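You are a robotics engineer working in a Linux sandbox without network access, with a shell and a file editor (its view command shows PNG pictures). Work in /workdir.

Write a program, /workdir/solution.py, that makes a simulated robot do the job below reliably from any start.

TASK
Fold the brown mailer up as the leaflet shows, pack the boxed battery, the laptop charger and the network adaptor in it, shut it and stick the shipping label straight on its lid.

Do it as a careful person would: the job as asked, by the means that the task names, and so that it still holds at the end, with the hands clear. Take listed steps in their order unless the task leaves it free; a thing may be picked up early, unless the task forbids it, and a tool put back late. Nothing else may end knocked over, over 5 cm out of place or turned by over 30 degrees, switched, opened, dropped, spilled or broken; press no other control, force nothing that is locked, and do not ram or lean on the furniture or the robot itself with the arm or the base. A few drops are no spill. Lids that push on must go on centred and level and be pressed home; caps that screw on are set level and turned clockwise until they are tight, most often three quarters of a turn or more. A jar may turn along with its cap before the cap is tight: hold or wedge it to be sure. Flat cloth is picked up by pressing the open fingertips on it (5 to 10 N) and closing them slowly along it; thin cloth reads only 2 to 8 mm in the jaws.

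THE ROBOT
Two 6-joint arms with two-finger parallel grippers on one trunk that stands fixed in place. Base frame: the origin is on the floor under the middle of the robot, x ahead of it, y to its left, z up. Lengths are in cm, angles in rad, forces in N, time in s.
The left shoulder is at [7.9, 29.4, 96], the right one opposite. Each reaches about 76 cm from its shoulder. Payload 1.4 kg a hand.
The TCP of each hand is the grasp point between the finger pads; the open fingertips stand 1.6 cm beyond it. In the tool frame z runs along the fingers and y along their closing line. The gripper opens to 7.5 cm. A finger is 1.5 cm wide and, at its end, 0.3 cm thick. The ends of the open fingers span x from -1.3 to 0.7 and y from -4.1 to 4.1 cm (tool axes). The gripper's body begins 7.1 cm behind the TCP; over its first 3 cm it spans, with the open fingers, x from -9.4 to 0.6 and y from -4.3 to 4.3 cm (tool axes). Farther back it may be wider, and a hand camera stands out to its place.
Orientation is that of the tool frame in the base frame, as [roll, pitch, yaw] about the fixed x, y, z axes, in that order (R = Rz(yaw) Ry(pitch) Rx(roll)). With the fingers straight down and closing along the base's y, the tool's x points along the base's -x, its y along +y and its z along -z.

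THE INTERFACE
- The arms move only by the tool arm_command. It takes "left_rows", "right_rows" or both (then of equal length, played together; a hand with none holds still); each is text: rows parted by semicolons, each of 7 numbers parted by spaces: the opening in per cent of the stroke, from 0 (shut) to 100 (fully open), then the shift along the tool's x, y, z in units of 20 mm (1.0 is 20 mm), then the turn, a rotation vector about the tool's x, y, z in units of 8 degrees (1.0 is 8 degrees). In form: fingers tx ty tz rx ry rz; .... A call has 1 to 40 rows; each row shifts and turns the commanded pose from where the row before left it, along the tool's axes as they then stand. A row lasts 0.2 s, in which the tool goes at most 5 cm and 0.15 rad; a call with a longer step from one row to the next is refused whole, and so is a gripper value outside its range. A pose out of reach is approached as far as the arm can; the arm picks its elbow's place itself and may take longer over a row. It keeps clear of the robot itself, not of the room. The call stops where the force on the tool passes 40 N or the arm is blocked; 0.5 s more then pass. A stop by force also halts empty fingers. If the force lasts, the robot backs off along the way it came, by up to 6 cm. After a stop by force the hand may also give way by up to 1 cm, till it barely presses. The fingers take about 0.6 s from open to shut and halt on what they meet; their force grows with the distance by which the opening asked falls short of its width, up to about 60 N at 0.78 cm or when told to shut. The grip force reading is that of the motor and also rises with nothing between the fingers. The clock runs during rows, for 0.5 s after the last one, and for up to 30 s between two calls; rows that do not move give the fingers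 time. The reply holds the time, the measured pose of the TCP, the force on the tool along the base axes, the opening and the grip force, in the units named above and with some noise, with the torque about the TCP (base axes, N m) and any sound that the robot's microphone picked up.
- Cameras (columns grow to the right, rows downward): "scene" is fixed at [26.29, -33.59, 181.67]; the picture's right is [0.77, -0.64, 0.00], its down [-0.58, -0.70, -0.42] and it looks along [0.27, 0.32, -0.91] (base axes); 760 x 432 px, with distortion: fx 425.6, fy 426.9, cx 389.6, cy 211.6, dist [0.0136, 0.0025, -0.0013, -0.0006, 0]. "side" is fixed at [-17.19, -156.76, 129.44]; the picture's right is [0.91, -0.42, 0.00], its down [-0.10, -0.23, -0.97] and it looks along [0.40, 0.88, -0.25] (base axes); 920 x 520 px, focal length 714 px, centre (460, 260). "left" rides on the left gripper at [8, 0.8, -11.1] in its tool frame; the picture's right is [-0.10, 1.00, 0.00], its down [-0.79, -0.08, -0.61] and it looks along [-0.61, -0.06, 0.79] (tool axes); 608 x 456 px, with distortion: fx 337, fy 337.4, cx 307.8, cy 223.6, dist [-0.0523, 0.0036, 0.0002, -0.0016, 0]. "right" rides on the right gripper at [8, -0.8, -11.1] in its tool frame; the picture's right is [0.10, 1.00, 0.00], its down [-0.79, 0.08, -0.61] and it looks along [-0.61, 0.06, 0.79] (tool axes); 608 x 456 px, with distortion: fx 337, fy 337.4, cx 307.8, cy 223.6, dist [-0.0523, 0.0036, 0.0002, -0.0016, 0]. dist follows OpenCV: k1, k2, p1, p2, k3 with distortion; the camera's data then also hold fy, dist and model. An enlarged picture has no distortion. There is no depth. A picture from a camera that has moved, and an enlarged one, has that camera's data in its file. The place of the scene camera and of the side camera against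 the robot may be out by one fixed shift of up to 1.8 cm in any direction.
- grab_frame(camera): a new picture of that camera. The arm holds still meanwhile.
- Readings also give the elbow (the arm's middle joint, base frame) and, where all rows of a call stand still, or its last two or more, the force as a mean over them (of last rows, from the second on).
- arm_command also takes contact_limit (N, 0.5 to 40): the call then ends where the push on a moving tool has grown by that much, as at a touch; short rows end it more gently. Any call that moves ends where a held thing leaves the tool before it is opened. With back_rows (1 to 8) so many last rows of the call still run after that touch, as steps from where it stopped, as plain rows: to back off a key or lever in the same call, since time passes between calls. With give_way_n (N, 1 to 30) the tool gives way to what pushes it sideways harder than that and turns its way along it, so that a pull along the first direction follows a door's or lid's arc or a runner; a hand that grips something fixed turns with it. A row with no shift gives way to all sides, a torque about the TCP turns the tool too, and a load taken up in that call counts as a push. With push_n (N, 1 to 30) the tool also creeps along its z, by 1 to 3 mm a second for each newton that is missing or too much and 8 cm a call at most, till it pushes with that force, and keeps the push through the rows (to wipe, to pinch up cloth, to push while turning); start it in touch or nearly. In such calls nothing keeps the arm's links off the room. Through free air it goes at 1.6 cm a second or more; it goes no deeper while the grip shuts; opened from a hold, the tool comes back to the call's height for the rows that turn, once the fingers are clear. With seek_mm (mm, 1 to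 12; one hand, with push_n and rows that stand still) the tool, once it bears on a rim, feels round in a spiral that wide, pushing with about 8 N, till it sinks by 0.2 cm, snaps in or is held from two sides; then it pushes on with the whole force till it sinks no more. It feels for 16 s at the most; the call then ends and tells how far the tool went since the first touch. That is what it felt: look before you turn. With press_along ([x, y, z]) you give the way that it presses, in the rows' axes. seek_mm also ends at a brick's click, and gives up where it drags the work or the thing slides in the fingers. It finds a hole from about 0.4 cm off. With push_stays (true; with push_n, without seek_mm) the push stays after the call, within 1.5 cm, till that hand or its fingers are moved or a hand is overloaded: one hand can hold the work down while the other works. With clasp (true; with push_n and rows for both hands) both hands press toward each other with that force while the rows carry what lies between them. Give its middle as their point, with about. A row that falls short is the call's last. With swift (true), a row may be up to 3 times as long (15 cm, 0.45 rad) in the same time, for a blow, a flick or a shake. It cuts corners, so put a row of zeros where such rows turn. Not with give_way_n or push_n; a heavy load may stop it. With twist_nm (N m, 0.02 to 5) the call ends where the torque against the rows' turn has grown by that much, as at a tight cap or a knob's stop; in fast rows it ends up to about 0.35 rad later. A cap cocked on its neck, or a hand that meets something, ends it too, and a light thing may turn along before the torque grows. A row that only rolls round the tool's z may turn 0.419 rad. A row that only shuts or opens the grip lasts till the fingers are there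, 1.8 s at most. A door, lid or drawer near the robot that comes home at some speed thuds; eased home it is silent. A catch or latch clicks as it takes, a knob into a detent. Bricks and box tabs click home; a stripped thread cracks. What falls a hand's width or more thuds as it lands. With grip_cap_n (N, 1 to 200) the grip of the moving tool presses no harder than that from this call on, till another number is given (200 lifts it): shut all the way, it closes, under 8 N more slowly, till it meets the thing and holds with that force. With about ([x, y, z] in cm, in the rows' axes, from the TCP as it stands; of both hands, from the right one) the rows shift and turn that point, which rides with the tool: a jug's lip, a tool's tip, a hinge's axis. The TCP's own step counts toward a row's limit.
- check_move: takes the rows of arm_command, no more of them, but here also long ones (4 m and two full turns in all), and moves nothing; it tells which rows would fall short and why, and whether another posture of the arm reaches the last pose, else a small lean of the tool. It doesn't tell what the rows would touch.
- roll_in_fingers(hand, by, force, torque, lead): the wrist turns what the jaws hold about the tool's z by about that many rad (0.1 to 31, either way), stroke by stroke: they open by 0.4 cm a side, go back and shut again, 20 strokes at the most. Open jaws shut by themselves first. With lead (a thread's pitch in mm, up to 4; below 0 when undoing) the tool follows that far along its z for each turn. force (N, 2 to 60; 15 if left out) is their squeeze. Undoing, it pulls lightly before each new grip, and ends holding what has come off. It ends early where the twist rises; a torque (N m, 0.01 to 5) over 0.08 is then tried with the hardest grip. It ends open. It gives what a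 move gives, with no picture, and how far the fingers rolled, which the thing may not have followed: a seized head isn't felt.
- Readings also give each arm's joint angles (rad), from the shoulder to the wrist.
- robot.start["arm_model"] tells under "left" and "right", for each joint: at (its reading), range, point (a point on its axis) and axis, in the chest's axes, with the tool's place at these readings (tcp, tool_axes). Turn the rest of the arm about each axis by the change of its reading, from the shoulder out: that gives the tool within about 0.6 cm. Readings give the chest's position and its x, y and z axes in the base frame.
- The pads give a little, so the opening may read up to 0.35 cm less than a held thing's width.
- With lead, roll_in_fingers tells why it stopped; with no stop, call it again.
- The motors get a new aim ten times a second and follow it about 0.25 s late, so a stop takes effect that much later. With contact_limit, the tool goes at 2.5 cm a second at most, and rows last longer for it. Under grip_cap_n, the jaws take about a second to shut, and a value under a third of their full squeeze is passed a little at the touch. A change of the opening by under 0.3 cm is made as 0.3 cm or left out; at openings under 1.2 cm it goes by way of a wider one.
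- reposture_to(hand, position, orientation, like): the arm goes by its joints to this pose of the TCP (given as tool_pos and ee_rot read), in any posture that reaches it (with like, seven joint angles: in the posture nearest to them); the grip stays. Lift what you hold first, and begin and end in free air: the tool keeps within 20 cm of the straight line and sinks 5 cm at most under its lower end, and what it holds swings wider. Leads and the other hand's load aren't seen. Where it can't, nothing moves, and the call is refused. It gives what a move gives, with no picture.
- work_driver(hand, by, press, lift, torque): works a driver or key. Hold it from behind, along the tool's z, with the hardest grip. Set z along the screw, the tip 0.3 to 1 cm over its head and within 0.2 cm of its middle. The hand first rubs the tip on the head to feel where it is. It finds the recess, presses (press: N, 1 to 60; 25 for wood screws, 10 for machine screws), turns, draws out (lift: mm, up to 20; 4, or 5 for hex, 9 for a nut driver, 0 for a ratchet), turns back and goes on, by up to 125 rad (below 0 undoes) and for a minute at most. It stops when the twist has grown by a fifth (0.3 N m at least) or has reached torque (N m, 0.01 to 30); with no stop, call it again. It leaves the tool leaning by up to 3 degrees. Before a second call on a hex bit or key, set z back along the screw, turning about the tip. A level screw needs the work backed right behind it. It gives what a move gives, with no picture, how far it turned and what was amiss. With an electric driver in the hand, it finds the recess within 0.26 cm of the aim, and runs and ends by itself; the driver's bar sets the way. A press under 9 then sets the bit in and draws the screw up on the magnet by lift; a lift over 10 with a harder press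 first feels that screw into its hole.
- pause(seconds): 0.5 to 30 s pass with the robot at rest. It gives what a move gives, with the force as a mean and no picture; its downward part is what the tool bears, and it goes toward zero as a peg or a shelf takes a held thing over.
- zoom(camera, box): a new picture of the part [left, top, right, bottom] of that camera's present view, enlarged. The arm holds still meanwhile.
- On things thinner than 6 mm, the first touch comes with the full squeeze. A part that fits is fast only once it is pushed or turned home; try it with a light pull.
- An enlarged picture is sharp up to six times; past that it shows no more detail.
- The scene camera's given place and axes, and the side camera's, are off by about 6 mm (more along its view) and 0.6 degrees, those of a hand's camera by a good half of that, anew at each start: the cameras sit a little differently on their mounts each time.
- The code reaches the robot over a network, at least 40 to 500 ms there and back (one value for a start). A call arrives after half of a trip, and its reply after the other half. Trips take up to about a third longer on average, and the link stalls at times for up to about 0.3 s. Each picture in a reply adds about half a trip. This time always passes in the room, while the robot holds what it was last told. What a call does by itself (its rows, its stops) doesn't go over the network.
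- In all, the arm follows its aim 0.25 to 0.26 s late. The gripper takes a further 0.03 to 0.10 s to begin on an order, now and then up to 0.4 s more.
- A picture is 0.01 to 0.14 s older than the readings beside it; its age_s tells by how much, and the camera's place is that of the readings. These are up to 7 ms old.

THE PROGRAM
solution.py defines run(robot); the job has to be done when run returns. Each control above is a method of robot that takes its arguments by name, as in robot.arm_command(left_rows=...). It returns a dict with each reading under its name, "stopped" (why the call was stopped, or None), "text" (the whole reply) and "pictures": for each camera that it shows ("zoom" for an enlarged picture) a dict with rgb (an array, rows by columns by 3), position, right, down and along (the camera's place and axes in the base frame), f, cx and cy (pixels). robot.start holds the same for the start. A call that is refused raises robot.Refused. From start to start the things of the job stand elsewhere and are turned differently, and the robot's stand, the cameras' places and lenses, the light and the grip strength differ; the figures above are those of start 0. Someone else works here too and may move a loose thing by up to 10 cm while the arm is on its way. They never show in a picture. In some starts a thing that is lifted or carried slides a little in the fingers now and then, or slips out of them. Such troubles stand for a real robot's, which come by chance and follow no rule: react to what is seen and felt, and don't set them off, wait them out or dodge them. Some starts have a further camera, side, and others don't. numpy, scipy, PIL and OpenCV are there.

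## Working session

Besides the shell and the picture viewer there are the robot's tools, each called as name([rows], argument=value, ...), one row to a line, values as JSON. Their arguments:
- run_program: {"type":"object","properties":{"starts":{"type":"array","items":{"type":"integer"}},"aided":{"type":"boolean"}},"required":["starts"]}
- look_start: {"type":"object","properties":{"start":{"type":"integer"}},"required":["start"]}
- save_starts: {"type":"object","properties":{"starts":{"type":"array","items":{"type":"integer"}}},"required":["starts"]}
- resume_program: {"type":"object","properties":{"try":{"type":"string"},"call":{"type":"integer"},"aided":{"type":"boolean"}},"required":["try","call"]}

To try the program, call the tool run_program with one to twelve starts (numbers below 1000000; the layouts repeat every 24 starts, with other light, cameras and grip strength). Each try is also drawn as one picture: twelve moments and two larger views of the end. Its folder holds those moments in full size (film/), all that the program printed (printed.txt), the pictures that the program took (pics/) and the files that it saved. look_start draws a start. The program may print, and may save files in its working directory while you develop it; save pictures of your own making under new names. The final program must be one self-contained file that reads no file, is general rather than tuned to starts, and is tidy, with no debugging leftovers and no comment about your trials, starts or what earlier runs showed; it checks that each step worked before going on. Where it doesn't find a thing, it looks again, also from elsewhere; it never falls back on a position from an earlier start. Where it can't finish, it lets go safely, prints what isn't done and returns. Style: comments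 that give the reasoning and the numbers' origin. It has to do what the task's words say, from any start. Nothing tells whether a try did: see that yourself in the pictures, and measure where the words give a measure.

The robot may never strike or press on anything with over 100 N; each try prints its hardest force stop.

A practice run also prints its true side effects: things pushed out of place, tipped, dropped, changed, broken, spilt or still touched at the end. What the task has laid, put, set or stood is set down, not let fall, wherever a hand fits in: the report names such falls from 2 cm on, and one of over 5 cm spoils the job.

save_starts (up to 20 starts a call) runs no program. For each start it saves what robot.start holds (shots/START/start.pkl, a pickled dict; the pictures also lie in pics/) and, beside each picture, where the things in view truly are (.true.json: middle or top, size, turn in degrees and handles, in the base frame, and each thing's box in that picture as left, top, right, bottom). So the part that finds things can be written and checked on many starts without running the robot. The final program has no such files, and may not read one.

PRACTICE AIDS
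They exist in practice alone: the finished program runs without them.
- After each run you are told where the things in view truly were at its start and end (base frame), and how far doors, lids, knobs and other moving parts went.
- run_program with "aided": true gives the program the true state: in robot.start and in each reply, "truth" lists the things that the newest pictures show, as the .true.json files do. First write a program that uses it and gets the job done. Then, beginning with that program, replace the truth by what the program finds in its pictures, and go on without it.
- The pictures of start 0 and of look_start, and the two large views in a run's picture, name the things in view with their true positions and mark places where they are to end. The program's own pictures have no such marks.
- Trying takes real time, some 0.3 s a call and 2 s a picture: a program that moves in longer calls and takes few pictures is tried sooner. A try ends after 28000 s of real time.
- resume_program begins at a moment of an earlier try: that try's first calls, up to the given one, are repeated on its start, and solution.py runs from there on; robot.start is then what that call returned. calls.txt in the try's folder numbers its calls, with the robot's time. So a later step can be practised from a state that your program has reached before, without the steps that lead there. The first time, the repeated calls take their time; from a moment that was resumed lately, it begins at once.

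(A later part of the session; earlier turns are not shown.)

```bash
cd /workdir; cat src/10_geom.py src/20_mailer.py src/25_body.py
```

```text
import itertools
import math
import re

import cv2
import numpy as np
from scipy.optimize import least_squares
from scipy.spatial import ConvexHull
from scipy.spatial.distance import cdist
from scipy.spatial.transform import Rotation

# ---------------------------------------------------------------------------
# Geometry helpers. Lengths are in cm; poses are 4 x 4 matrices.
# ---------------------------------------------------------------------------
SIDES = ("left", "right")
UP = np.array([0.0, 0.0, 1.0])
rad = math.radians


def unit(v):
    v = np.asarray(v, float)
    return v / np.linalg.norm(v)


def rot(vector):
    return cv2.Rodrigues(np.asarray(vector, float))[0]


def rotvec(R):
    return Rotation.from_matrix(R).as_rotvec()


def pose(R=None, p=(0, 0, 0)):
    T = np.eye(4)
    if R is not None:
        T[:3, :3] = R
    T[:3, 3] = p
    return T


def inv(T):
    return pose(T[:3, :3].T, -T[:3, :3].T @ T[:3, 3])


def apply(T, points):
    return np.asarray(points, float) @ T[:3, :3].T + T[:3, 3]


def shifted(T, d):
    return pose(T[:3, :3], T[:3, 3] + np.asarray(d, float))


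def blend(A, B, t):
    turn = rotvec(A[:3, :3].T @ B[:3, :3])
    return pose(A[:3, :3] @ rot(turn * t), A[:3, 3] * (1 - t) + B[:3, 3] * t)


def wrap(a):
    return (a + math.pi) % (2 * math.pi) - math.pi


def frame(z, x):
    """Tool axes with the fingers along z and the tool's x as near to x as that allows."""
    z = unit(z)
    y = unit(np.cross(z, x))
    return np.column_stack([np.cross(y, z), y, z])


# ---------------------------------------------------------------------------
# Arm kinematics: robot.start["arm_model"] turned back to zero readings. The
# left arm's joints 1, 5 and 6 count the other way round; here both arms use
# the right arm's signs, and joint 5 is counted from its middle.
# ---------------------------------------------------------------------------
SHOULDER = {"left": np.array([6.0, 30.0, 96.0]), "right": np.array([6.0, -30.0, 96.0])}
LINKS = np.array([[0, 0, 0], [2.0, 0, 0], [0, 0, 26.4], [-6.0, 0, 24.5], [0, 0, 7.4], [0, 0, 0]])
JOINT_AXES = np.array([[0, 0, 1], [0, 1, 0], [0, 1, 0], [0, 1, 0], [1, 0, 0], [0, 0, 1]], float)
WRIST_TO_TCP = np.array([4.4, 0.0, 16.63])
JOINT_LOW = np.array([-2.58, -1.536, 0.035, -1.536, -1.536, -2.059])
JOINT_HIGH = np.array([2.58, 2.059, 3.054, 1.536, 1.536, 2.059])


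def joints_of(reply, side):
    q = reply[side + "_joint angles"]
    s = 1 if side == "right" else -1
    return np.array([s * q[0], q[1], q[3], q[4], s * (q[5] - math.pi / 2), s * q[6]])


def chain(side, q):
    """The frames of the six links and, last, of the tool."""
    T, frames = pose(p=SHOULDER[side]), []
    for link, axis, angle in zip(LINKS, JOINT_AXES, q):
        T = T @ pose(rot(axis * angle), link)
        frames.append(T)
    return frames + [T @ pose(p=WRIST_TO_TCP)]


def solve_arm(side, T):
    """Elbow-up joint angles for a tool pose, and how much room (rad) the tightest joint has left."""
    w = T[:3, 3] - T[:3, :3] @ WRIST_TO_TCP - SHOULDER[side]
    q1 = math.atan2(w[1], w[0])
    c, s = math.cos(q1), math.sin(q1)
    M = np.array([[c, s, 0], [-s, c, 0], [0, 0, 1]]) @ T[:3, :3]
    q5 = -math.asin(min(1.0, max(-1.0, M[1, 2])))
    pitch = math.atan2(M[0, 2], M[2, 2]) % (2 * math.pi)
    q6 = math.atan2(M[1, 0], M[1, 1])
    r = math.hypot(w[0], w[1]) - LINKS[1, 0] - LINKS[4, 2] * math.sin(pitch)
    h = w[2] - LINKS[4, 2] * math.cos(pitch)
    upper, fore = LINKS[2, 2], math.hypot(LINKS[3, 0], LINKS[3, 2])
    bend = (r * r + h * h - upper ** 2 - fore ** 2) / (2 * upper * fore)
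    elbow = math.acos(min(1.0, max(-1.0, bend)))
    q2 = math.atan2(r, h) - math.atan2(fore * math.sin(elbow), upper + fore * math.cos(elbow))
    q3 = elbow - math.atan2(LINKS[3, 0], LINKS[3, 2])
    q = np.array([q1, q2, q3, pitch - q2 - q3, q5, q6])
    # A nearly straight elbow counts as a limit too: there the arm has no reach to spare.
    return q, min((q - JOINT_LOW).min(), (JOINT_HIGH - q).min(), (0.97 - bend) * 3)


# ---------------------------------------------------------------------------
# The mailer. Its own frame lies on the table under the middle of its bottom
# panel: X along its length, Y from the front wall to the lid, Z up. Outlines
# are those of the flat die-cut blank, measured in enlarged pictures.
# ---------------------------------------------------------------------------
TABLE_Z = 74.0
BOARD = 0.3


def mirrored(points):
    return [(-x, y) for x, y in points[::-1]]


def both_halves(points):
    return points + mirrored(points)


def die_line():
    """name -> (parent, point on the crease, its axis, outline); a positive turn folds a panel up."""
    panels = {
        "bottom": (None, (0, 0), (0, 0), both_halves([(10.32, -4.9), (10.32, 4.9)])),
        "front": ("bottom", (0, -4.9), (-1, 0), both_halves([(9.98, -12.12), (9.98, -4.9)])),
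        "back": ("bottom", (0, 4.9), (1, 0), both_halves([(9.98, 4.9), (9.98, 12.2)])),
        "lid": ("back", (0, 12.2), (1, 0), both_halves([(9.22, 12.2), (9.22, 21.68)])),
        "flap": ("lid", (0, 21.68), (1, 0), both_halves(
            [(8.68, 21.68), (8.68, 26.15), (8.52, 26.98), (8.05, 27.67), (7.33, 28.14), (6.5, 28.3)])),
    }
    ear = [(9.98, 5.23), (13.94, 5.23), (14.35, 5.64), (14.35, 10.36), (11.87, 11.83), (9.98, 11.98)]
    ends = {
        "front ear": ("front", 9.98, [(x, -y) for x, y in ear[::-1]]),
        "back ear": ("back", 9.98, ear),
        "outer": ("bottom", 10.32, [(10.32, -4.9), (10.8, -5.02), (17.62, -5.02), (17.62, 5.02),
                                    (10.8, 5.02), (10.32, 4.9)]),
        "top": ("outer", 17.62, [(17.62, -4.62), (18.31, -4.62), (18.31, 4.62), (17.62, 4.62)]),
        "inner": ("top", 18.31, [(18.31, -4.62), (25.22, -4.32), (25.22, 4.32), (18.31, 4.62)]),
        "wing": ("lid", 9.22, [(9.22, 12.46), (10.24, 12.56), (11.28, 12.93), (12.34, 13.47), (13.4, 14.27),
                               (14.42, 15.23), (15.48, 16.48), (15.48, 18.77), (9.22, 21.0)]),
    }
    for name, (parent, x, outline) in ends.items():
        for side, s in (("left", -1), ("right", 1)):
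            up = parent if parent in panels else side + " " + parent
            panels[side + " " + name] = (up, (s * x, 0), (0, -s), outline if s > 0 else mirrored(outline))
    return panels


PANELS = die_line()
CREASES = [name for name in PANELS if name != "bottom"]


def panel_frames(angles):
    """Where each panel's flat coordinates lie in the mailer's frame, for crease angles in degrees."""
    frames = {"bottom": pose(p=(0, 0, BOARD / 2))}
    for name in CREASES:
        parent, point, axis, _ = PANELS[name]
        R = rot(np.array([*axis, 0.0]) * rad(angles.get(name, 0.0)))
        p = np.array([*point, 0.0])
        frames[name] = frames[parent] @ pose(R, p - R @ p)
    return frames


# ---------------------------------------------------------------------------
# Pictures
# ---------------------------------------------------------------------------
class View:
    """A picture with its camera: T is the camera's pose (x right, y down, z along)."""

    def __init__(self, picture):
        self.rgb = np.asarray(picture["rgb"])
        axes = np.column_stack([picture["right"], picture["down"], picture["along"]])
        u, _, vt = np.linalg.svd(axes)
        self.T = pose(u @ vt, picture["position"])
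        self.f = np.array([picture["f"], picture.get("fy", picture["f"])], float)
        self.c = np.array([picture["cx"], picture["cy"]], float)
        self.dist = np.array(picture.get("dist", np.zeros(5)), float)
        self.size = np.array(self.rgb.shape[1::-1])

    def project(self, points, T=None):
        P = apply(inv(self.T if T is None else T), points)
        n = P[..., :2] / np.maximum(P[..., 2:], 1e-3)
        k1, k2, p1, p2, _ = self.dist
        x, y = n[..., 0], n[..., 1]
        r2 = np.minimum(x * x + y * y, 3.0)
        k = 1 + k1 * r2 + k2 * r2 * r2
        d = np.stack([x * k + 2 * p1 * x * y + p2 * (r2 + 2 * x * x),
                      y * k + p1 * (r2 + 2 * y * y) + 2 * p2 * x * y], -1)
        return d * self.f + self.c

    def rays(self, pixels, T=None):
        K = np.array([[self.f[0], 0, self.c[0]], [0, self.f[1], self.c[1]], [0, 0, 1]])
        pixels = np.asarray(pixels, float)
        n = cv2.undistortPoints(pixels.reshape(-1, 1, 2), K, self.dist).reshape(pixels.shape)
        return np.concatenate([n, np.ones_like(n[..., :1])], -1) @ (self.T if T is None else T)[:3, :3].T

    def on_plane(self, pixels, z):
        d = self.rays(pixels)
        return self.T[:3, 3] + d * ((z - self.T[2, 3]) / d[..., 2:])


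# ---------------------------------------------------------------------------
# The robot's shape as balls (x, y, z, radius), for keeping clear of things
# ---------------------------------------------------------------------------
def ball_row(a, b, radius, gap=None):
    a, b = np.array(a, float), np.array(b, float)
    n = math.ceil(np.linalg.norm(b - a) / (gap or radius)) + 1
    return np.column_stack([np.linspace(a, b, n), np.full(n, radius)])


def finger_balls():
    """One finger with its pad at y = 0: a triangular plate that thickens toward the hand."""
    rows = []
    for z in (1.45, 1.0, 0.5, 0.0, -0.6, -1.2, -2.0, -2.8, -3.6, -4.4, -5.3):
        r = np.interp(z, (-5.7, -1.2, 1.6), (2.5, 0.7, 0.3)) / 2
        back = np.interp(z, (-5.5, -3.9, 1.6), (-9.4, -5.5, -0.5))
        rows.append(ball_row((0.65 - r, r, z), (back + r, r, z), r, max(0.6, 1.5 * r)))
    return np.vstack(rows)


FINGER = finger_balls()
PALM = np.vstack([ball_row((-0.6, y, -7.6), (-8.2, y, -7.6), 1.35, 1.9) for y in (-3.1, -1.0, 1.0, 3.1)]
                 + [ball_row((-4.4, 0, -10.5), (-4.4, 0, -14.5), 3.2, 2.0),
                    ball_row((-8.6, 0, -9.8), (-8.6, 0, -10.2), 1.5),
                    ball_row((-1.0, 0, -11.5), (7.0, 0, -11.5), 0.8, 1.2)])


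def hand_balls(side, opening):
    """In the tool's frame; opening in per cent."""
    one = FINGER + (0, opening * 0.0375, 0, 0)
    camera = [[8.5, 0.8 if side == "left" else -0.8, -11.6, 2.0]]
    return np.vstack([one, one * (1, -1, 1, 1), PALM, camera])


def placed(T, balls):
    return np.column_stack([apply(T, balls[:, :3]), balls[:, 3]])


WRIST = np.vstack([ball_row((0, 0, -1.5), (0, 0, 0), 3.4), ball_row((-3.0, 0, 0), (-7.0, 0, 0), 3.3)])
WRIST_LINK = np.vstack([ball_row((0, -1.5, 0), (0, 1.5, 0), 3.8), ball_row((-2.5, 0, 2.0), (-4.5, 0, 5.0), 3.0)])
FOREARM = ball_row((-6.0, 0, 3.0), (-6.0, 0, 22.0), 3.4)


def arm_balls(side, T, opening):
    """Hand, wrist and forearm in the base frame."""
    frames = chain(side, solve_arm(side, T)[0])
    wrist = pose(frames[3][:3, :3], frames[4][:3, 3])
    return np.vstack([placed(T, hand_balls(side, opening)), placed(wrist, WRIST),
                      placed(frames[3], WRIST_LINK), placed(frames[2], FOREARM)])


def gap_between(a, b):
    return (cdist(a[:, :3], b[:, :3]) - a[:, 3:] - b[:, 3]).min()


def gaps_to_mailer(balls, frames, names=PANELS):
    """The least gap between balls (in the mailer's frame) and each panel; all outlines are convex."""
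    gaps = {}
    for name in names:
        P = apply(inv(frames[name]), balls[:, :3])
        normals, offsets = OUTLINE_PLANES[name]
        beside = np.maximum((P[:, :2] @ normals.T - offsets).max(1), 0)
        gaps[name] = (np.hypot(beside, np.maximum(abs(P[:, 2]) - BOARD / 2, 0)) - balls[:, 3]).min()
    return gaps


def outline_planes(outline):
    hull = ConvexHull(outline).equations
    return hull[:, :2], -hull[:, 2]


OUTLINE_PLANES = {name: outline_planes(panel[3]) for name, panel in PANELS.items()}


def gap_to_trunk(balls):
    """The slab that carries the arms and the arms' feet, as large as check_move takes them."""
    x, y, z, r = balls.T
    slab = np.hypot(np.maximum(x - 16, 0), np.maximum(np.maximum(z - 86, 78 - z), 0))
    foot = np.hypot(np.maximum(np.hypot(x - 6, abs(y) - 30) - 13, 0), np.maximum(np.maximum(z - 94, 80 - z), 0))
    return (np.minimum(slab, foot) - r).min()
```

```bash
cd /workdir; cat src/30_motion.py src/35_plan.py
```

```text
STIFFNESS = np.array([80.0, 80.0, 80.0, 10.0, 10.0, 10.0])
TIP = np.array([0.0, 0.0, 1.6])


def jacobian(side, q):
    """Metres that the fingertips move for a radian of each joint."""
    frames = chain(side, q)
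    tip = apply(frames[-1], TIP)
    axes = np.array([F[:3, :3] @ axis for F, axis in zip(frames, JOINT_AXES)])
    return np.hstack([np.cross(axes, [tip - F[:3, 3] for F in frames[:6]]), axes]).T / 100


def wrench(T, force, point=TIP):
    """A force at a point of the tool, as a force at the fingertips and a moment (N cm)."""
    return np.concatenate([force, np.cross(T[:3, :3] @ (point - TIP), force)])


def padded(push):
    return np.concatenate([push, np.zeros(6 - len(push))])


class Calibration:
    """How an arm truly stands: zero errors of its joints, a small shift and tilt of its foot,
    and the seat of its camera."""

    def __init__(self, side, x=None):
        x = np.zeros(17) if x is None else x
        self.side, self.x, self.offsets = side, x, x[:6]
        S = pose(p=SHOULDER[side])
        self.foot = S @ pose(rot([x[6], x[7], 0]), x[8:11]) @ inv(S)
        self.seat = pose(rot(x[11:14]), x[14:17])

    def true_pose(self, T):
        return self.foot @ chain(self.side, solve_arm(self.side, T)[0] + self.offsets)[-1]

    def joints(self, T):
        return solve_arm(self.side, inv(self.foot) @ T)[0] - self.offsets

    def command(self, T, push=None):
        q = self.joints(T)
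        if push is not None:
            q = q + jacobian(self.side, q).T @ padded(push) / STIFFNESS
        return chain(self.side, np.clip(q, JOINT_LOW + 0.02, JOINT_HIGH - 0.02))[-1]


class Robot:
    def __init__(self, robot):
        self.robot = robot
        self.reply = robot.start
        self.cal = {s: Calibration(s) for s in SIDES}
        self.cmd = {s: self.read(s) for s in SIDES}
        self.goal = dict(self.cmd)
        self.push = {s: np.zeros(3) for s in SIDES}
        self.grip = {s: 100.0 for s in SIDES}

    def read(self, side):
        R = Rotation.from_euler("xyz", self.reply[side + "_ee_rot"]).as_matrix()
        return pose(R, self.reply[side + "_tool_pos"])

    def at(self, side):
        return self.cal[side].true_pose(self.read(side))

    def aim(self, side):
        return self.goal[side]

    def set_cal(self, side, cal):
        self.cal[side] = cal
        self.goal[side] = cal.true_pose(self.cmd[side])

    def force(self, side):
        return np.array(self.reply[side + "_contact_force"])

    def felt(self, side):
        q = solve_arm(side, self.read(side))[0]
        torque = (solve_arm(side, self.cmd[side])[0] - q) * STIFFNESS
        w = 1 / np.array([0.3, 0.3, 0.3, 0.07, 0.07, 0.07])
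        return np.linalg.lstsq(jacobian(side, q)[:3].T * w[:, None], torque * w, rcond=None)[0]

    def steps(self, side, goals, speed, grip=None):
        out, A, F = [], self.goal[side], padded(self.push[side])
        g = self.grip[side] if grip is None else grip
        for goal in goals:
            B, G, *rest = goal if isinstance(goal, tuple) else (goal, np.zeros(3))
            h = rest[0] if rest else g
            G = padded(G)
            n = max(np.linalg.norm(B[:3, 3] - A[:3, 3]) / (speed * 0.2), np.linalg.norm((G - F)[:3]) / 2.5, abs(h - g) / 12,
                    np.linalg.norm(rotvec(A[:3, :3].T @ B[:3, :3])) / min(0.12, 0.03 + speed * 0.01), 1)
            n = math.ceil(n - 1e-6)
            out += [(blend(A, B, (k + 1) / n), F + (G - F) * (k + 1) / n, g + (h - g) * (k + 1) / n) for k in range(n)]
            A, F, g = B, G, h
        return out

    def play(self, plans, carrying=False, **options):
        n = max(len(p) for p in plans.values())
        plans = {s: p + [p[-1]] * (n - len(p)) for s, p in plans.items()}
        for s, p in plans.items():
            room = min(solve_arm(s, row[0])[1] for row in p)
            if room < 0.06:
                print('!! tight', s, round(room, 2), min((solve_arm(s, row[0]) for row in p), key=lambda a: a[1])[0])
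        track = {s: plans.get(s, [(self.goal[s], 0, self.grip[s])] * n) for s in SIDES}
        gap = min(gap_between(*(arm_balls(s, track[s][k][0], track[s][k][2]) for s in SIDES)) for k in range(0, n, 2))
        for s, p in plans.items():
            g = min(gap_to_trunk(arm_balls(s, row[0], row[2])) for row in p)
            if g < 1:
                print('!! trunk', s, round(g, 1))
        if gap < 2:
            print('!! hands', round(gap, 1))
        todo = [{s: p[k] for s, p in plans.items()} for k in range(n)]
        while todo:
            rows, index = {s: [] for s in todo[0]}, []
            for k, step in enumerate(todo):
                goals = {s: self.cal[s].command(T, F) for s, (T, F, _) in step.items()}
                # The interface takes 5 cm and 0.15 rad a row; a longer step is cut up.
                parts = math.ceil(max(max(np.linalg.norm(D[:3, 3]) / 4.5, np.linalg.norm(rotvec(D[:3, :3])) / 0.14, 1)
                                      for D in (inv(self.cmd[s]) @ C for s, C in goals.items())))
                if index and len(index) + parts > 40:
                    break
                for s, C in goals.items():
                    first = self.cmd[s]
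                    for i in range(parts):
                        mid = blend(first, C, (i + 1) / parts)
                        D = inv(self.cmd[s]) @ mid
                        row = [step[s][2], *(D[:3, 3] / 2.0), *(rotvec(D[:3, :3]) / rad(8))]
                        rows[s].append(" ".join("%.5f" % v for v in row))
                        self.cmd[s] = mid
                    self.goal[s], self.push[s], self.grip[s] = step[s]
                index += [k] * parts
            self.reply = self.robot.arm_command(**{s + "_rows": ";".join(r) for s, r in rows.items()}, **options)
            if "short" in self.reply["text"]:
                print('!! short', [l for l in self.reply["text"].split(chr(10)) if 'short' in l])
            stopped = self.reply["stopped"]
            if not stopped:
                todo = todo[index[-1] + 1:]
                continue
            # A stop sets the command of both arms back to where they stand.
            idle = {s: (self.goal[s], self.push[s], self.grip[s]) for s in SIDES}
            for s in SIDES:
                self.cmd[s], self.goal[s], self.push[s] = self.read(s), self.at(s), np.zeros(3)
            if "left the tool" not in stopped or carrying:
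                return stopped
            print('   (left the tool)', stopped[:40])
            row = re.search(r"row (\d+)", stopped)
            done = index[min(int(row.group(1)), len(index)) - 1] if row else index[-1]
            todo = [{**idle, **step} for step in todo[done:]]
        return None

    def move(self, side, goals, speed=15, grip=None, **options):
        if not isinstance(goals, list):
            goals = [goals]
        return self.play({side: self.steps(side, goals, speed, grip)}, **options)

    def picture(self, camera):
        self.last = self.robot.grab_frame(camera=camera)
        return self.last["pictures"][camera]


# ---------------------------------------------------------------------------
# Choosing how to hold a hand
# ---------------------------------------------------------------------------
def ori(tx, ty, az):
    """Tool axes in the mailer's frame: the fingers point down, swung tx degrees toward +X and ty toward +Y;
    the camera stands toward the front (az = 0), the right (90) or the left (-90)."""
    return rot([rad(ty), -rad(tx), 0]) @ frame(-UP, [math.sin(rad(az)), -math.cos(rad(az)), 0])


def H(B, p, Rm, tip=TIP):
    return B @ pose(Rm, np.array(p, float) - Rm @ tip)


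def margins(side, B, T, opening, frames=None, other=None, tip=TIP, skip=(), zone=2.0):
    room = solve_arm(side, T)[1]
    if room < 0:
        return dict(room=room * 20 - 1)
    balls = arm_balls(side, T, opening)
    m = dict(room=room * 20, trunk=gap_to_trunk(balls))
    d = np.minimum(*(np.linalg.norm(balls[:, :3] - apply(T, tip * (1, s, 1)), axis=1) for s in (1, -1)))
    near = placed(inv(B), balls[d > zone])
    w = np.minimum(d[d > zone] / 8, 1)
    m["table"] = ((near[:, 2] - near[:, 3]) / w).min()
    for fr in frames or ():
        for n in fr:
            if n not in skip:
                P = apply(inv(fr[n]), near[:, :3])
                N, o = OUTLINE_PLANES[n]
                g = np.hypot(np.maximum((P[:, :2] @ N.T - o).max(1), 0), np.maximum(abs(P[:, 2]) - .15, 0))
                m[n] = min(m.get(n, 99), ((g - near[:, 3]) / w).min())
    if other is not None:
        m["other"] = gap_between(balls, other) - 1
    return m


def swept(side, poses, opening):
    balls = np.vstack([arm_balls(side, T, opening) for T in poses])
    return balls[np.unique(np.round(balls / (1.5, 1.5, 1.5, 0.7)), axis=0, return_index=True)[1]]


def choose(side, B, path, opening, tx=range(-60, 61, 15), ty=range(-30, 76, 15), az=range(-180, 180, 30),
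           other=None, tip=TIP, skip=(), cap=2.5, ok=None, top=1, zone=2.0):
    """path: (point, [angles, ...]) pairs."""
    path = [(p, [panel_frames(a) for a in states]) for p, states in path]
    order = [0, len(path) - 1] + list(range(1, len(path) - 1)) if len(path) > 1 else [0]
    found, floor = [], -3
    for option in itertools.product(tx, ty, az):
        Rm = ori(*option)
        if ok and not ok(Rm):
            continue
        worst, total = (99, ""), 0
        for i in order:
            m = margins(side, B, H(B, path[i][0], Rm, tip), opening, path[i][1], other, tip, skip, zone)
            k = min(m, key=m.get)
            worst = min(worst, (m[k], "%s@%d" % (k, i)))
            total += sum(min(v - cap - 3, 0) for v in m.values()) / len(path)
            if worst[0] < floor:
                break
        else:
            found.append((min(worst[0], cap) + 0.01 * total, worst, option))
            floor = max(floor, min(worst[0], cap) - (0.3 if top == 1 else 1.5))
    found.sort(reverse=True)
    print("   choose", side, [(f[2], round(float(f[1][0]), 1), f[1][1]) for f in found[:top]])
    return ori(*found[0][2])
```

```bash
cd /workdir; cat exp/dbg.py exp/cal4.py exp/base.py
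```

```text
import pickle
np.set_printoptions(precision=2,suppress=True,linewidth=220)
def truth(reply):
    return {t['name'].replace('brown mailer ',''):t for t in reply['truth']}
def true_box(reply):
    m=truth(reply)['brown mailer']
    return pose(rot(UP*rad(m['yaw'])),[m['centre'][0],m['centre'][1],74.0])
def angs(reply):
    t=truth(reply); m=t.get('brown mailer',{})
    return '%s %s %s | '%(' '.join(map(str,m.get('centre',[]))),m.get('yaw'),m.get('tilt'))+' '.join('%s%s%.0f'%(''.join(w[0] for w in n.split()),'=' if n in t else '~',v) for n,v in sorted(SEEN.items()) if abs(v)>1.5 and (not SHOW or any(w in n for w in SHOW)))
TIP=np.array([0,0,1.6])
def hand(B,p,z,x,tip=TIP):
    Rm=frame(z,x); return B@pose(Rm,np.array(p,float)-Rm@tip)
def say(R,B,side,tag='',tip=TIP):
    T=inv(B)@R.at(side); A=inv(B)@R.aim(side)
    print(tag,side[0],'t=%.0f'%R.reply['clock'],np.round(apply(T,tip),1),'err',np.round(apply(T,tip)-apply(A,tip),1),'F',np.round(R.felt(side)@B[:3,:3],1),(R.reply['stopped'] or '')[:90],'|',angs(R.reply) if 'truth' in R.reply else '')
def shot(R,B,cam='scene',p=(0,4,3),r=30):
    v=View(R.robot.start['pictures'][cam]) if not hasattr(R,'views') else R.views[cam]
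    P=apply(B,p); c=v.project(P); h=r*v.f[0]/np.linalg.norm(P-v.T[:3,3])
    R.last=R.robot.zoom(camera=cam,box=[float(max(0,c[0]-h)),float(max(0,c[1]-h*.57)),float(min(v.size[0],c[0]+h)),float(min(v.size[1],c[1]+h*.57))])
    return R.last['pictures']['zoom']
import builtins
_log=[]
def print(*a,**k):
    with open('log.txt','a') as f: builtins.print(*a,file=f)
def ang(R,n): return SEEN.get(n,77.7)
import base64
RESUME=None
HEARD=[]; SEEN={}; SHOW=[]
def note(r):
    if 'truth' not in r: return
    t=truth(r); SEEN.update({n:v['now'] for n,v in t.items() if 'now' in v})
    if 'brown mailer' not in t: return
    Rb=true_box(r)[:3,:3]
    for w,sg in (('front',-1),('back',1)):
        if w+' wall' in t: continue
        for sd,k in SG.items():
            n='%s %s ear'%(sd,w)
            if n in t:
                a=np.array(t[n]['axis'])@Rb*(-k)*sg; SEEN[w+' wall']=np.degrees(np.arctan2(a[2],a[1]*sg)); break
        else:
            if w=='back' and 'lid' in t:
                p=apply(inv(true_box(r)),t['lid']['pivot']); SEEN['back wall']=np.degrees(np.arctan2(p[2]-.15,p[1]-4.9))
class Counting:
    def __init__(s,robot,n=0): s._r=robot; s.n=n; s.start=robot.start; s.Refused=robot.Refused
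    def __getattr__(s,name):
        f=getattr(s._r,name)
        def g(**k):
            r=f(**k); s.n+=1
            note(r)
            snd=[l for l in r['text'].replace('. ',chr(10)).split(chr(10)) if any(w in l.lower() for w in ('sound','click','thud','crack','heard'))]
            if snd: print('   SOUND',s.n,snd[:1] if len(snd[0])<40 else 'x'); HEARD.extend(snd)
            return r
        return g
def steps_run(robot,steps):
    robot=Counting(robot); R=setup(robot); names=[f.__name__ for f in steps]; first=0
    if RESUME:
        st=pickle.loads(base64.b64decode(RESUME)); robot.n=st['n']; first=names.index(st['done'])+1
        R.cmd,R.goal,R.push,R.grip,R.mem=st['state']; SEEN.update(st.get('seen',{})); R.views={c:View(p) for c,p in st['cams'].items()}; cams=st['cams']
    else:
        R.mem={}; cams={c:{**robot.start['pictures'][c],'rgb':np.zeros(np.shape(robot.start['pictures'][c]['rgb'])[:2]+(0,))} for c in ('scene','side')}; R.views={c:View(p) for c,p in cams.items()}
    SEEN.update({n:v['now'] for n,v in truth(robot.start).items() if 'now' in v and (n not in SEEN)} if 'truth' in robot.start else {})
    for f in steps[first:]:
        print('==',f.__name__); r=f(R)
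        pickle.dump(dict(seen=SEEN,n=robot.n,done=f.__name__,state=(R.cmd,R.goal,R.push,R.grip,R.mem),cams=cams),open('state_%s.pkl'%f.__name__,'wb'))
        if r is False: break
def box(R):
    t=truth(R.reply)
    if 'brown mailer' in t: R.mem['B']=true_box(R.reply)
    B=R.mem['B']; return B,(lambda *f: B[:3,:3]@np.array(f,float))
SG={'left':-1,'right':1}
def both(R,fn,speed=15,grip=None):
    return R.play({s:R.steps(s,fn(s,SG[s]),speed,grip) for s in SIDES})
def hold(R,side,p,Rm,force=20,grip=0,above=6):
    B,V=box(R); p=np.array(p,float)
    R.move(side,H(B,p+[0,0,above],Rm),grip=grip)
    R.move(side,[H(B,p+[0,0,1.5],Rm)],speed=10)
    R.move(side,[H(B,p,Rm),(H(B,p,Rm),V(0,0,-force))],speed=4); say(R,B,side,'hold')
def unhold(R,side,up=8):
    R.move(side,[R.aim(side),shifted(R.aim(side),[0,0,up])],speed=10)
CAL4={'left': [0.007178, -0.005386, 0.001911, -0.032505, 0.001529, 0.059013, 0.009718, -0.003599, -1.090844, -0.58031, 0.047185, -0.005429, -0.001093, -0.000427, 0.026776, -0.15672, 0.258585], 'right': [0.022128, -0.00105, 0.009754, 0.00716, 0.051494, 0.03613, -0.004564, -0.013216, 0.483411, 0.033682, -0.319354, -0.006355, -0.000543, -0.000936, 0.162349, 0.173508, 0.134904]}
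SCENE4=[[0.999958, 0.009143, 0.000422, -0.09654], [-0.009136, 0.999843, -0.015171, 2.639678], [-0.000561, 0.015166, 0.999885, -0.567703], [0.0, 0.0, 0.0, 1.0]]
def setup(robot):
    R=Robot(robot)
    for s in SIDES: R.set_cal(s,Calibration(s,np.array(CAL4[s])))
    return R
def pull(R):
    B,V=box(R); G=pose(rot(UP*rad(-90)),[42.3,-1,74])
    P=lambda B,k,y,z: hand(B,[k*17,y,z],[0,.25,-1],[k,-.3,0])
    both(R,lambda s,k:[P(B,k,6.5,5)],grip=0)
    both(R,lambda s,k:[P(B,k,6.5,.3),(P(B,k,6.5,.1),V(0,0,-2))],4)
    both(R,lambda s,k:[(P(blend(B,G,t),k,5.3,.1),V(0,-2.2,-2)) for t in (0,.25,.5,.75,1)],4)
    both(R,lambda s,k:[P(G,k,6.5,.5),P(G,k,6.5,8)],8); say(R,G,'right')
def resync(R,side):
    T=R.read(side); R.reply=R.robot.reposture_to(hand=side,position=[float(v) for v in T[:3,3]],orientation=[float(v) for v in Rotation.from_matrix(T[:3,:3]).as_euler('xyz')])
    R.cmd[side]=T; R.goal[side]=R.cal[side].true_pose(T); R.push[side]=np.zeros(3)
def arc(a,r,X,off=.45): return np.array([X,-4.9-r*np.cos(rad(a))-off*np.sin(rad(a)),max(.15,.15+r*np.sin(rad(a))-off*np.cos(rad(a)))])
def keyed(keys):
    ks=sorted(keys); v=np.array([keys[k] for k in ks],float)
    return lambda a: ori(*[np.interp(a,ks,v[:,i]) for i in range(3)])
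class Push:
    def __init__(s,R,side,B,crease,panel,point,keys,moment,rest=None,tip=TIP,floor=.25):
        s.__dict__.update(locals()); s.ori=keyed(keys); s.rest=rest or {}
        _,p,ax,_=PANELS[crease]; s.r=abs(np.cross([*ax,0],np.array(point)-[*p,0])[2])
    def geo(s,a):
        F=panel_frames({**s.rest,s.crease:a})[s.panel]; p=apply(F,s.point); p[2]=max(p[2],s.floor); return p,F[:3,2]
    def at(s,a,k=1.,out=0):
        p,n=s.geo(a); return (H(s.B,p-n*out,s.ori(a),s.tip),s.B[:3,:3]@n*k*s.moment/s.r)
    def now(s,a0):
        t=apply(inv(s.B)@s.R.at(s.side),s.tip); A=np.arange(a0-60,a0+30,.5)
        return A[np.argmin([abs((t-s.geo(a)[0])@s.geo(a)[1]) for a in A])]
    def go(s,a0,a1,k0=1,k1=1,speed=8,**o):
        n=max(1,int(abs(a1-a0)/6)); s.R.move(s.side,[s.at(a0+(a1-a0)*i/n,k0+(k1-k0)*i/n) for i in range(n+1)],speed=speed,**o)
    def lead(s,a0,a1,step=15,cap=14,speed=8):
        s.corr=getattr(s,'corr',np.zeros(3))
        def W(a):
            Q=s.B[:3,:3]@panel_frames({**s.rest,s.crease:a})[s.panel][:3,:3]; T,F=s.at(a,np.interp(a,(0,45,90,140),(.2,.75,1,1.3))); F=F+Q@s.corr
            return T,F*min(1,cap/np.linalg.norm(F)),Q
        A=np.linspace(a0,a1,int(np.ceil(abs(a1-a0)/step))+1); out=''
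        for a,b in zip(A,A[1:]):
            for i in range(3):
                s.R.move(s.side,[W(c)[:2] for c in (np.linspace(a,b,4)[1:] if i==0 else [b])],speed=speed); T,F,Q=W(b)
                e=(apply(T,s.tip)-apply(s.R.at(s.side),s.tip))@Q; s.corr=s.corr+2*(e-np.clip(e,-.15,.15))
                if np.linalg.norm(e)<.6: break
            out+=' %.0f:%d:%.0f'%(b,i,np.linalg.norm(F))
        print('  lead',out,s.corr.round(1))
    def apex(s,a,k=1):
        for i in range(3):
            e=a-s.now(a); say(s.R,s.B,s.side,'apex %.0f e %.1f k %.2f'%(a,e,k),s.tip)
            if e<2: break
            k+=min(rad(e)*s.r*2.2*s.r/s.moment,1.); s.R.move(s.side,[s.at(a,k)])
        return k
def crack(R):
    B,V=box(R)
    op=40; Rm=ori(0,8,-90); tip=np.array([0.,-op*.0375*np.sign(Rm[1,1]),1.6]); X=-4
    P=lambda y,z: H(B,[X,y,z],Rm,tip)
    E=lambda a,r=17.02: P(4.9-r*np.cos(rad(a)),r*np.sin(rad(a))+.05)
    R.move('left',P(-13,8),grip=op)
    hold(R,'right',[2,8,.3],ori(-35,10,10),20)
    push=6
    for attempt in range(3):
        R.move('left',[P(-13,2)])
        R.move('left',[P(-13,.05),(P(-13,.05),V(0,0,-2.5)),(E(0),V(0,push+1,-2.5))],speed=3); say(R,B,'left','',tip)
        F=lambda a: (lambda c,s: V(0,push*c+2*s,2*c-push*s))(np.cos(rad(a)),np.sin(rad(a)))
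        R.move('left',[(E(a),F(a)) for a in range(3,46,3)],speed=8); say(R,B,'left',45,tip)
        ok=np.linalg.norm(apply(R.at('left'),tip)-apply(E(45),tip))<1.5
        R.move('left',[E(45),E(25,19),P(-14.5,4)],speed=8); say(R,B,'left','off',tip)
        if ok: break
def front(R):
    B,V=box(R); X=-5; Rm=ori(16,35,-90)
    R.move('left',[H(B,[X,-13.8,3],Rm),H(B,[X,-13.8,.5],Rm)],grip=0,speed=8)
    R.move('left',[H(B,[X,-10.6,.5],Rm)],speed=4); say(R,B,'left','in')
    unhold(R,'right',4); say(R,B,'left','free')
    hold(R,'right',[1,0,.3],ori(-11,3,17),20,above=5); B,V=box(R); say(R,B,'left','held')
    P=Push(R,'left',B,'front','front',(X,-4.9-5.6,-.5),{0:(16,35,-90),90:(22,40,-90)},26)
    P.go(5,30,.5,1.2,speed=5); say(R,B,'left',30)
    P.go(30,60,1.2,1,speed=5); say(R,B,'left',60)
    P.go(60,90); k=P.apex(90)
    P.go(90,35,k,0); say(R,B,'left','back')
    unhold(R,'right',3); hold(R,'right',[2,3.8,.3],ori(-21,3,0),20,above=3)
def M(k,p): return np.array(p,float)*(k,1,1)
def O(k,tx,ty,az): return ori(k*tx,ty,k*az)
def wait(R,t): R.reply=R.robot.pause(seconds=t)
def wg(R,side): return 'w%.2f g%.0f'%(R.reply[side+'_gripper_width'],R.reply[side+'_grip_force'])
def other(side): return 'left' if side=='right' else 'right'
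def walls(R):
    return {n:ang(R,n+' wall') for n in ('front','back')}
def lidpush(R,side,B):
    k=SG[side]; return Push(R,side,B,'back','flap',(k*8.7,24.5,-.9),{a:(-k*x,y,-k*z) for a,(x,y,z) in {12:(42,34,15),60:(62,22,15),100:(55,5,15)}.items()},28,tip=np.array([.3,0,-1.2]))
def back(R):
    B,V=box(R)
    unhold(R,'right',3); hold(R,'right',[7,0.5,.3],ori(-35,8,80),20,above=3); B,V=box(R)
    P=lidpush(R,'left',B); T=P.at(9,0)[0]
    R.move('left',[H(B,[-16,-5,14],ori(30,30,0)),shifted(T,V(-6,-2,7)),shifted(T,V(-5,0,0))])
    R.move('left',[T],speed=4)
    P.go(9,30,0,1,10); P.go(30,70,1,1,12); say(R,B,'left',70,P.tip)
    P.go(70,35,1,0,15)
    R.move('right',[R.aim('right'),shifted(R.aim('right'),V(3,0,3))])
    B,V=box(R); hold(R,'right',[20.5,0,.3],ori(-40,0,90),25,100,above=3); B,V=box(R); P.B=B
    P.go(35,90,0,1,15); P.go(90,105,speed=15)
    def at(a,l,n,x,y,key,Mo,mu=0):
        F=panel_frames({'back':a,'lid':l})[n]; return H(B,apply(F,(x,y,-.5)),ori(*key)),B[:3,:3]@(F[:3,2]-mu*F[:3,1])*Mo/(y-4.9)
    R.move('left',[at(*w) for w in ((104,10,'flap',-6.5,23.5,(42,-8,15),30),(112,8,'lid',-6,19.5,(37,-12,15),30,.4),(122,4,'lid',-5,15,(33,-12,15),30,.4),(131,0,'back',-3,11.6,(28,-12,15),30,.4),(138,0,'back',-3,11.4,(28,-8,15),50),(144,0,'back',-3,11.4,(28,-4,15),90))],speed=8)
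    wait(R,4); say(R,B,'left','apex')
    R.move('left',[at(130,0,'back',-3,11.4,(28,-8,15),20),at(112,0,'lid',-5,15,(33,-12,15),10),at(95,0,'flap',-6.5,23.5,(42,-8,15),3),at(78,0,'flap',-8,23.5,(55,0,15),0)],speed=12); say(R,B,'left','back')
    R.move('left',[shifted(R.aim('left'),V(-10,0,0)),H(B,[-18,-3,16],ori(40,10,0)),H(B,[-12,-10,12],ori(20,20,-60))])
def over(R):
    B,V=box(R); X=4
    P=Push(R,'left',B,'front','front',(X,-4.9-6,-.5),{0:(16,35,-90),90:(22,40,-90)},24)
    R.move('left',[H(B,(X-3,-13,9),ori(16,20,-90)),H(B,(X,-14,1.5),P.ori(0)),P.at(15,0)[0]])
    P.go(15,90,0,1,12); P.go(90,133,1,1.3,12); P.go(133,143,1.3,3.3); wait(R,4); say(R,B,'left','apex')
    P.go(143,70,2,0,15); say(R,B,'left','back')
    R.move('left',[H(B,[X,-10,11],P.ori(90)),park(B,-1)]); unhold(R,'right',6)
def park(B,k): return H(B,M(k,[22,-5,16]),O(k,-30,15,45))
def pinch(R,side,force=15,lean=0):
    k=SG[side]; B,V=box(R); a=walls(R)['front']-lean
    Rm=rot([rad(90-a),0,0])@O(k,-20,0,90); p=apply(panel_frames({'front':a})['front'],(k*6,-4.9-4.2,0))
    T=H(B,p,Rm)
    R.move(side,[park(B,k),shifted(T,V(k*1,-.5,6)),T],grip=55)
    R.move(side,[T]*4,grip=0,grip_cap_n=200)
    C=B@pose(p=(0,-4.9,.15)); T=C@pose(rot([-rad(88-lean-a),0,0]))@inv(C)@T
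    R.move(side,[(T,V(0,0,-force))]); say(R,B,side,'pinch '+wg(R,side))
def unpinch(R,side):
    k=SG[side]; B,V=box(R); T=R.aim(side)
    R.move(side,[T]); R.move(side,[T]*3,grip=45); R.move(side,[shifted(T,V(k,-.5,6)),park(B,k)])
def ears(R,side):
    k=SG[side]
    for which,y,key in (('front',-1,(-58,15,-10)),('back',1,(-55,35,-30))):
        B,V=box(R); name='%s %s ear'%(side,which); key=(k*key[0],key[1],k*key[2]); w=walls(R)
        P=Push(R,side,B,name,name,(k*13.1,y*6.8,-.6),{0:key},9,rest=w)
        T=P.at(-25,0)[0]
        R.move(side,[shifted(T,V(k*6,0,6)),shifted(T,V(k*3,0,1)),T],grip=0)
        P.go(-25,20,0,1,6); P.go(20,90,speed=6)
        if y>0: P.rest={**w,'back':70}
        P.go(90,138,speed=6); wait(R,3); say(R,B,side,138)
        P.go(138,70,1,0,10); R.move(side,[shifted(R.aim(side),V(k*6,0,3))]); say(R,B,side,'off')
def ears1(R): pinch(R,'right'); ears(R,'left')
def ears2(R): unpinch(R,'right'); pinch(R,'left'); ears(R,'right')
def upright(R,side):
    k=SG[side]; B,V=box(R); P=lidpush(R,side,B); T=P.at(52,0)[0]
    R.move(side,[H(B,M(k,(25,2,19)),O(k,-50,15,-10)),shifted(T,V(k*9,0,0)),T],grip=0); P.go(52,96,0,.6,15); say(R,B,side,'upright',P.tip); P.go(96,72,.5,0,15)
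    R.move(side,[shifted(R.aim(side),V(k*10,0,0)),H(B,M(k,(26,0,16)),O(k,-52,20,-8))]); say(R,B,side,'rest')
def wallat(B,side,o,t,op,key,f=1.,Y=-1.2):
    k=SG[side]; F=panel_frames({side+' outer':o,side+' top':t/2,side+' inner':t/2})[side+' inner']; p=apply(F,(k*np.interp(t,(10,60),(23.3,22.6)),Y,-.5)); p[2]=max(p[2],.5); Rm=O(k,*key)
    return H(B,p,Rm,np.array([0,-op*.0375*k*np.sign(Rm[0,1]),1.6])),B[:3,:3]@F[:3,2]*f,op
def side_up(R,side):
    k=SG[side]; o=other(side); B,V=box(R); T=R.aim(o); k0=(-52,20,-8); T0=wallat(B,side,0,0,0,k0,Y=-2)[0]
    R.move(side,[shifted(T0,V(k*5,0,5)),shifted(T0,V(k*5,0,0))],grip=0)
    R.move(o,[T,shifted(T,(0,0,3.8))],speed=6); say(R,B,o,'lifted')
    R.move(side,[T0],speed=10)
    R.move(o,[T,(T,V(0,0,-15))],speed=5); B,V=box(R)
    R.move(side,[wallat(B,side,a,0,0,k0,1.3,-2) for a in range(5,96,10)],speed=8); wait(R,2); say(R,B,side,95)
    R.move(side,[wallat(B,side,a,0,0,k0,0,-2) for a in range(85,34,-10)],speed=15); R.move(side,[H(B,M(k,(27,-2,12)),O(k,*k0))]); say(R,B,side,'off')
def roll(R,side):
    k=SG[side]; B,V=box(R); Y=2.5
    T0=wallat(B,side,12,0,0,(-52,28,-8),0,.8)[0]; R.move(side,[shifted(T0,V(k*7,-2,9)),shifted(T0,V(k*5,0,0)),T0],grip=0)
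    R.move(side,[wallat(B,side,a,0,0,(-52,28,-8),0,.8) for a in (20,30,40)]+[wallat(B,side,a,5,0,(-52,28+(a-45)/10,-8),1.3,.8) for a in range(55,96,10)],speed=10)
    KEY=lambda t:(np.interp(t,(10,90),(-52,-20)),np.interp(t,(10,90),(33,38)),np.interp(t,(10,90),(-8,0)))
    R.move(side,[wallat(B,side,90,t,min(100,(t-10)*2.5),KEY(t),2.5,np.interp(t,(10,90),(.8,2))) for t in range(10,101,10)],speed=6)
    def at(phi,r,F,w=None,tx=0):
        X=9.63-r*np.cos(rad(phi))-.15*np.sin(rad(phi)); z=7.45-r*np.sin(rad(phi))+.15*np.cos(rad(phi)); w=10.47-X if w is None else w
        Rm=O(k,tx,40,0); return H(B,(k*X,Y,z),Rm,np.array([0,-w/2*k*np.sign(Rm[0,1]),1.6])),V(k*F[0],0,F[1]),w/.075
    R.move(side,[at(15,4.5,(0,-3),6,-10),at(25,4.4,(-1,-4),5)]+[at(*a) for a in ((45,4.6,(-2,-4)),(58,5.,(-2,-3)),(70,5.,(-1,-2)),(80,4.9,(0,0)))],speed=3)
    T=at(90,4.9,(0,0))[0]
    R.move(side,[T]*4,grip=0); w0=R.reply[side+'_gripper_width']; say(R,B,side,'shut '+wg(R,side))
    T=at(90,5.2,(0,0))[0]; W=lambda f: wrench(T,V(0,0,-f),np.array([.3,0,-7.]))
    R.move(side,[T]*3,grip=22); HEARD.clear()
    for f,g in ((5,22),(5,.06),(28,.06),(28,22),(28,0),(28,22),(32,.1),(32,-.1)):
        R.move(side,[(T,W(f))]*2,grip=g if g>1 else (w0+g)/.075); print(f,g,wg(R,side),tab(R,side))
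        if HEARD: break
    R.move(side,[(T,W(f))]*3,grip=22); print(tab(R,side)); R.move(side,[T]); R.move(side,[T]*2,grip=40)
    R.move(side,[shifted(T,T[:3,2]*-9),park(B,k)]); say(R,B,side,'away')
def up1(R): side_up(R,'right')
def up2(R): unpinch(R,'left'); pinch(R,'right'); side_up(R,'left'); upright(R,'left')
def roll1(R): roll(R,'left')
def roll2(R): unpinch(R,'right'); pinch(R,'left'); roll(R,'right'); unpinch(R,'left'); B,V=box(R); shot(R,B,'scene',(0,0,5),20); say(R,B,'right','end')
PRESS=6
CAP={'left':7,'right':4}
def tab(R,side):
    o,t,i=[rad(ang(R,side+n)) for n in (' outer wall',' wall top',' inner wall')]
    return ' %.1f/%.1f/%.1f X%.2f z%.2f'%(*np.degrees([o,t,i]),10.32+7.3*np.cos(o)+.69*np.cos(o+t)+7.41*np.cos(o+t+i),.15+7.3*np.sin(o)+.69*np.sin(o+t)+7.41*np.sin(o+t+i))
```

```bash
cd /workdir; cat exp/e.py
```

```text
UPR={'front':89,'back':89}
def on(n,p,a): return apply(panel_frames({**UPR,**a})[n],p)
def lidpinch(R,side):
    k=SG[side]; B,V=box(R); T=H(B,(k*7.8,5.05,11.5),O(k,-52,-1,-90))
    R.move(side,[park(B,k),shifted(T,T[:3,2]*-11),T],grip=45)
    R.move(side,[T]*4,grip=0,grip_cap_n=200); R.move(side,[(T,V(0,0,-8))]); say(R,B,side,'lid '+wg(R,side))
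def release(R,side,d=7):
    B,V=box(R); T=R.aim(side); R.move(side,[T]); R.move(side,[T]*3,grip=45); R.move(side,[shifted(T,T[:3,2]*-d),park(B,SG[side])])
def wing(R,side):
    k=SG[side]; B,V=box(R); name=side+' wing'
    P=Push(R,side,B,name,name,(k*14.2,16.6,-.6),{0:(-k*68,35,-k*30)},11,rest=UPR); T=P.at(-20,0)[0]
    R.move(side,[H(B,M(k,(24,0,15)),P.ori(0)),shifted(T,V(k*4,0,0)),T],grip=0)
    P.go(-20,20,0,.5,6); P.go(20,90,.5,1,8); P.go(90,140,1,1.5,8); wait(R,3); say(R,B,side,140)
    P.go(140,70,1,0,10); R.move(side,[shifted(R.aim(side),V(k*5,0,0)),park(B,k)]); say(R,B,side,'off')
def flap(R,side,apex=135):
    k=SG[side]; B,V=box(R); P=Push(R,side,B,'flap','flap',(k*4,27.2,-.6),{0:(k*2,22,-k*20),90:(k*6,30,-k*30)},22,rest=UPR); T=P.at(-15,0)[0]
    R.move(side,[shifted(T,V(k*6,-8,5)),shifted(T,V(0,0,4)),T],grip=0)
    P.lead(-15,apex); wait(R,3); say(R,B,side,apex)
    P.go(apex,60,1,0,10); R.move(side,[shifted(R.aim(side),V(k*3,-2,3)),H(B,M(k,(14,-6,24)),O(k,-25,15,70))]); say(R,B,side,'off')

def wedge(B,side,l,f,sf,sr):
    k=SG[side]; a={'lid':l,'flap':f}; p=on('flap',(0,21.68+sf,-.2),a); q=on('lid',(0,21.68-sr,-.2),a); d=q-p
    return H(B,(p+q)/2,rot([np.arctan2(d[2],d[1]),0,0])@O(k,-45,0,90)),np.zeros(3),min(100,np.linalg.norm(d)/.075)
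def rear(B,side,l,sr,ty,f=0):
    k=SG[side]; Rm=rot([rad(ty),0,0])@O(k,-45,0,90); F=panel_frames({**UPR,'lid':l})['lid']
    return H(B,apply(F,(0,21.68-sr,-.2)),Rm,np.array([0,3.75*np.sign(Rm[1,1]),1.6])),B[:3,:3]@F[:3,2]*f,100
def tuck(R,side):
    k=SG[side]; o=other(side); B,V=box(R)
    hold(R,o,M(-k,(10.15,-3.4,7.6)),O(-k,-45,8,-20),12,above=4); B,V=box(R)
    T=rear(B,side,-12,2,-20)[0]
    R.move(side,[shifted(T,V(k*8,-6,6)),shifted(T,V(k*3,-1,4)),T],grip=100)
    R.move(side,[rear(B,side,*a) for a in ((0,2,-20),(14,2.5,-18,1),(28,3,-15,1.5))],speed=5); say(R,B,side,28)
    for a in ((33,100,5,3.8),(36,120,4.8,4.2),(48,121,4.6,4.4),(58,119,3.8,4.2)):
        T,_,g=wedge(B,side,*a); R.move(side,[(T,V(0,-1,-1.5),g)],speed=4); say(R,B,side,str(a)+wg(R,side))
    R.move(side,[rear(B,side,66,3.5,25,2),rear(B,side,78,3,25,3)],speed=4); say(R,B,side,78)
    R.move(side,[rear(B,side,90,2.5,25,8)],speed=4); wait(R,3); say(R,B,side,90)
    R.move(side,[rear(B,side,90,2.5,25,0),shifted(rear(B,side,90,2.5,25,0)[0],V(0,0,8)),park(B,k)],speed=8); say(R,B,side,'off'); unhold(R,o); R.move(o,park(B,-k))
def wing1(R): lidpinch(R,'left'); wing(R,'right'); flap(R,'right')
def wing2(R): pinch(R,'right',lean=1); release(R,'left',11); wing(R,'left'); unpinch(R,'right')
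def tuck1(R): tuck(R,'right'); B,V=box(R); shot(R,B,'scene',(0,0,8),20); say(R,B,'right','end')
def run(robot): SHOW[:]=['lid','flap','back wall']; steps_run(robot,[roll2,wing1,wing2,tuck1])
```

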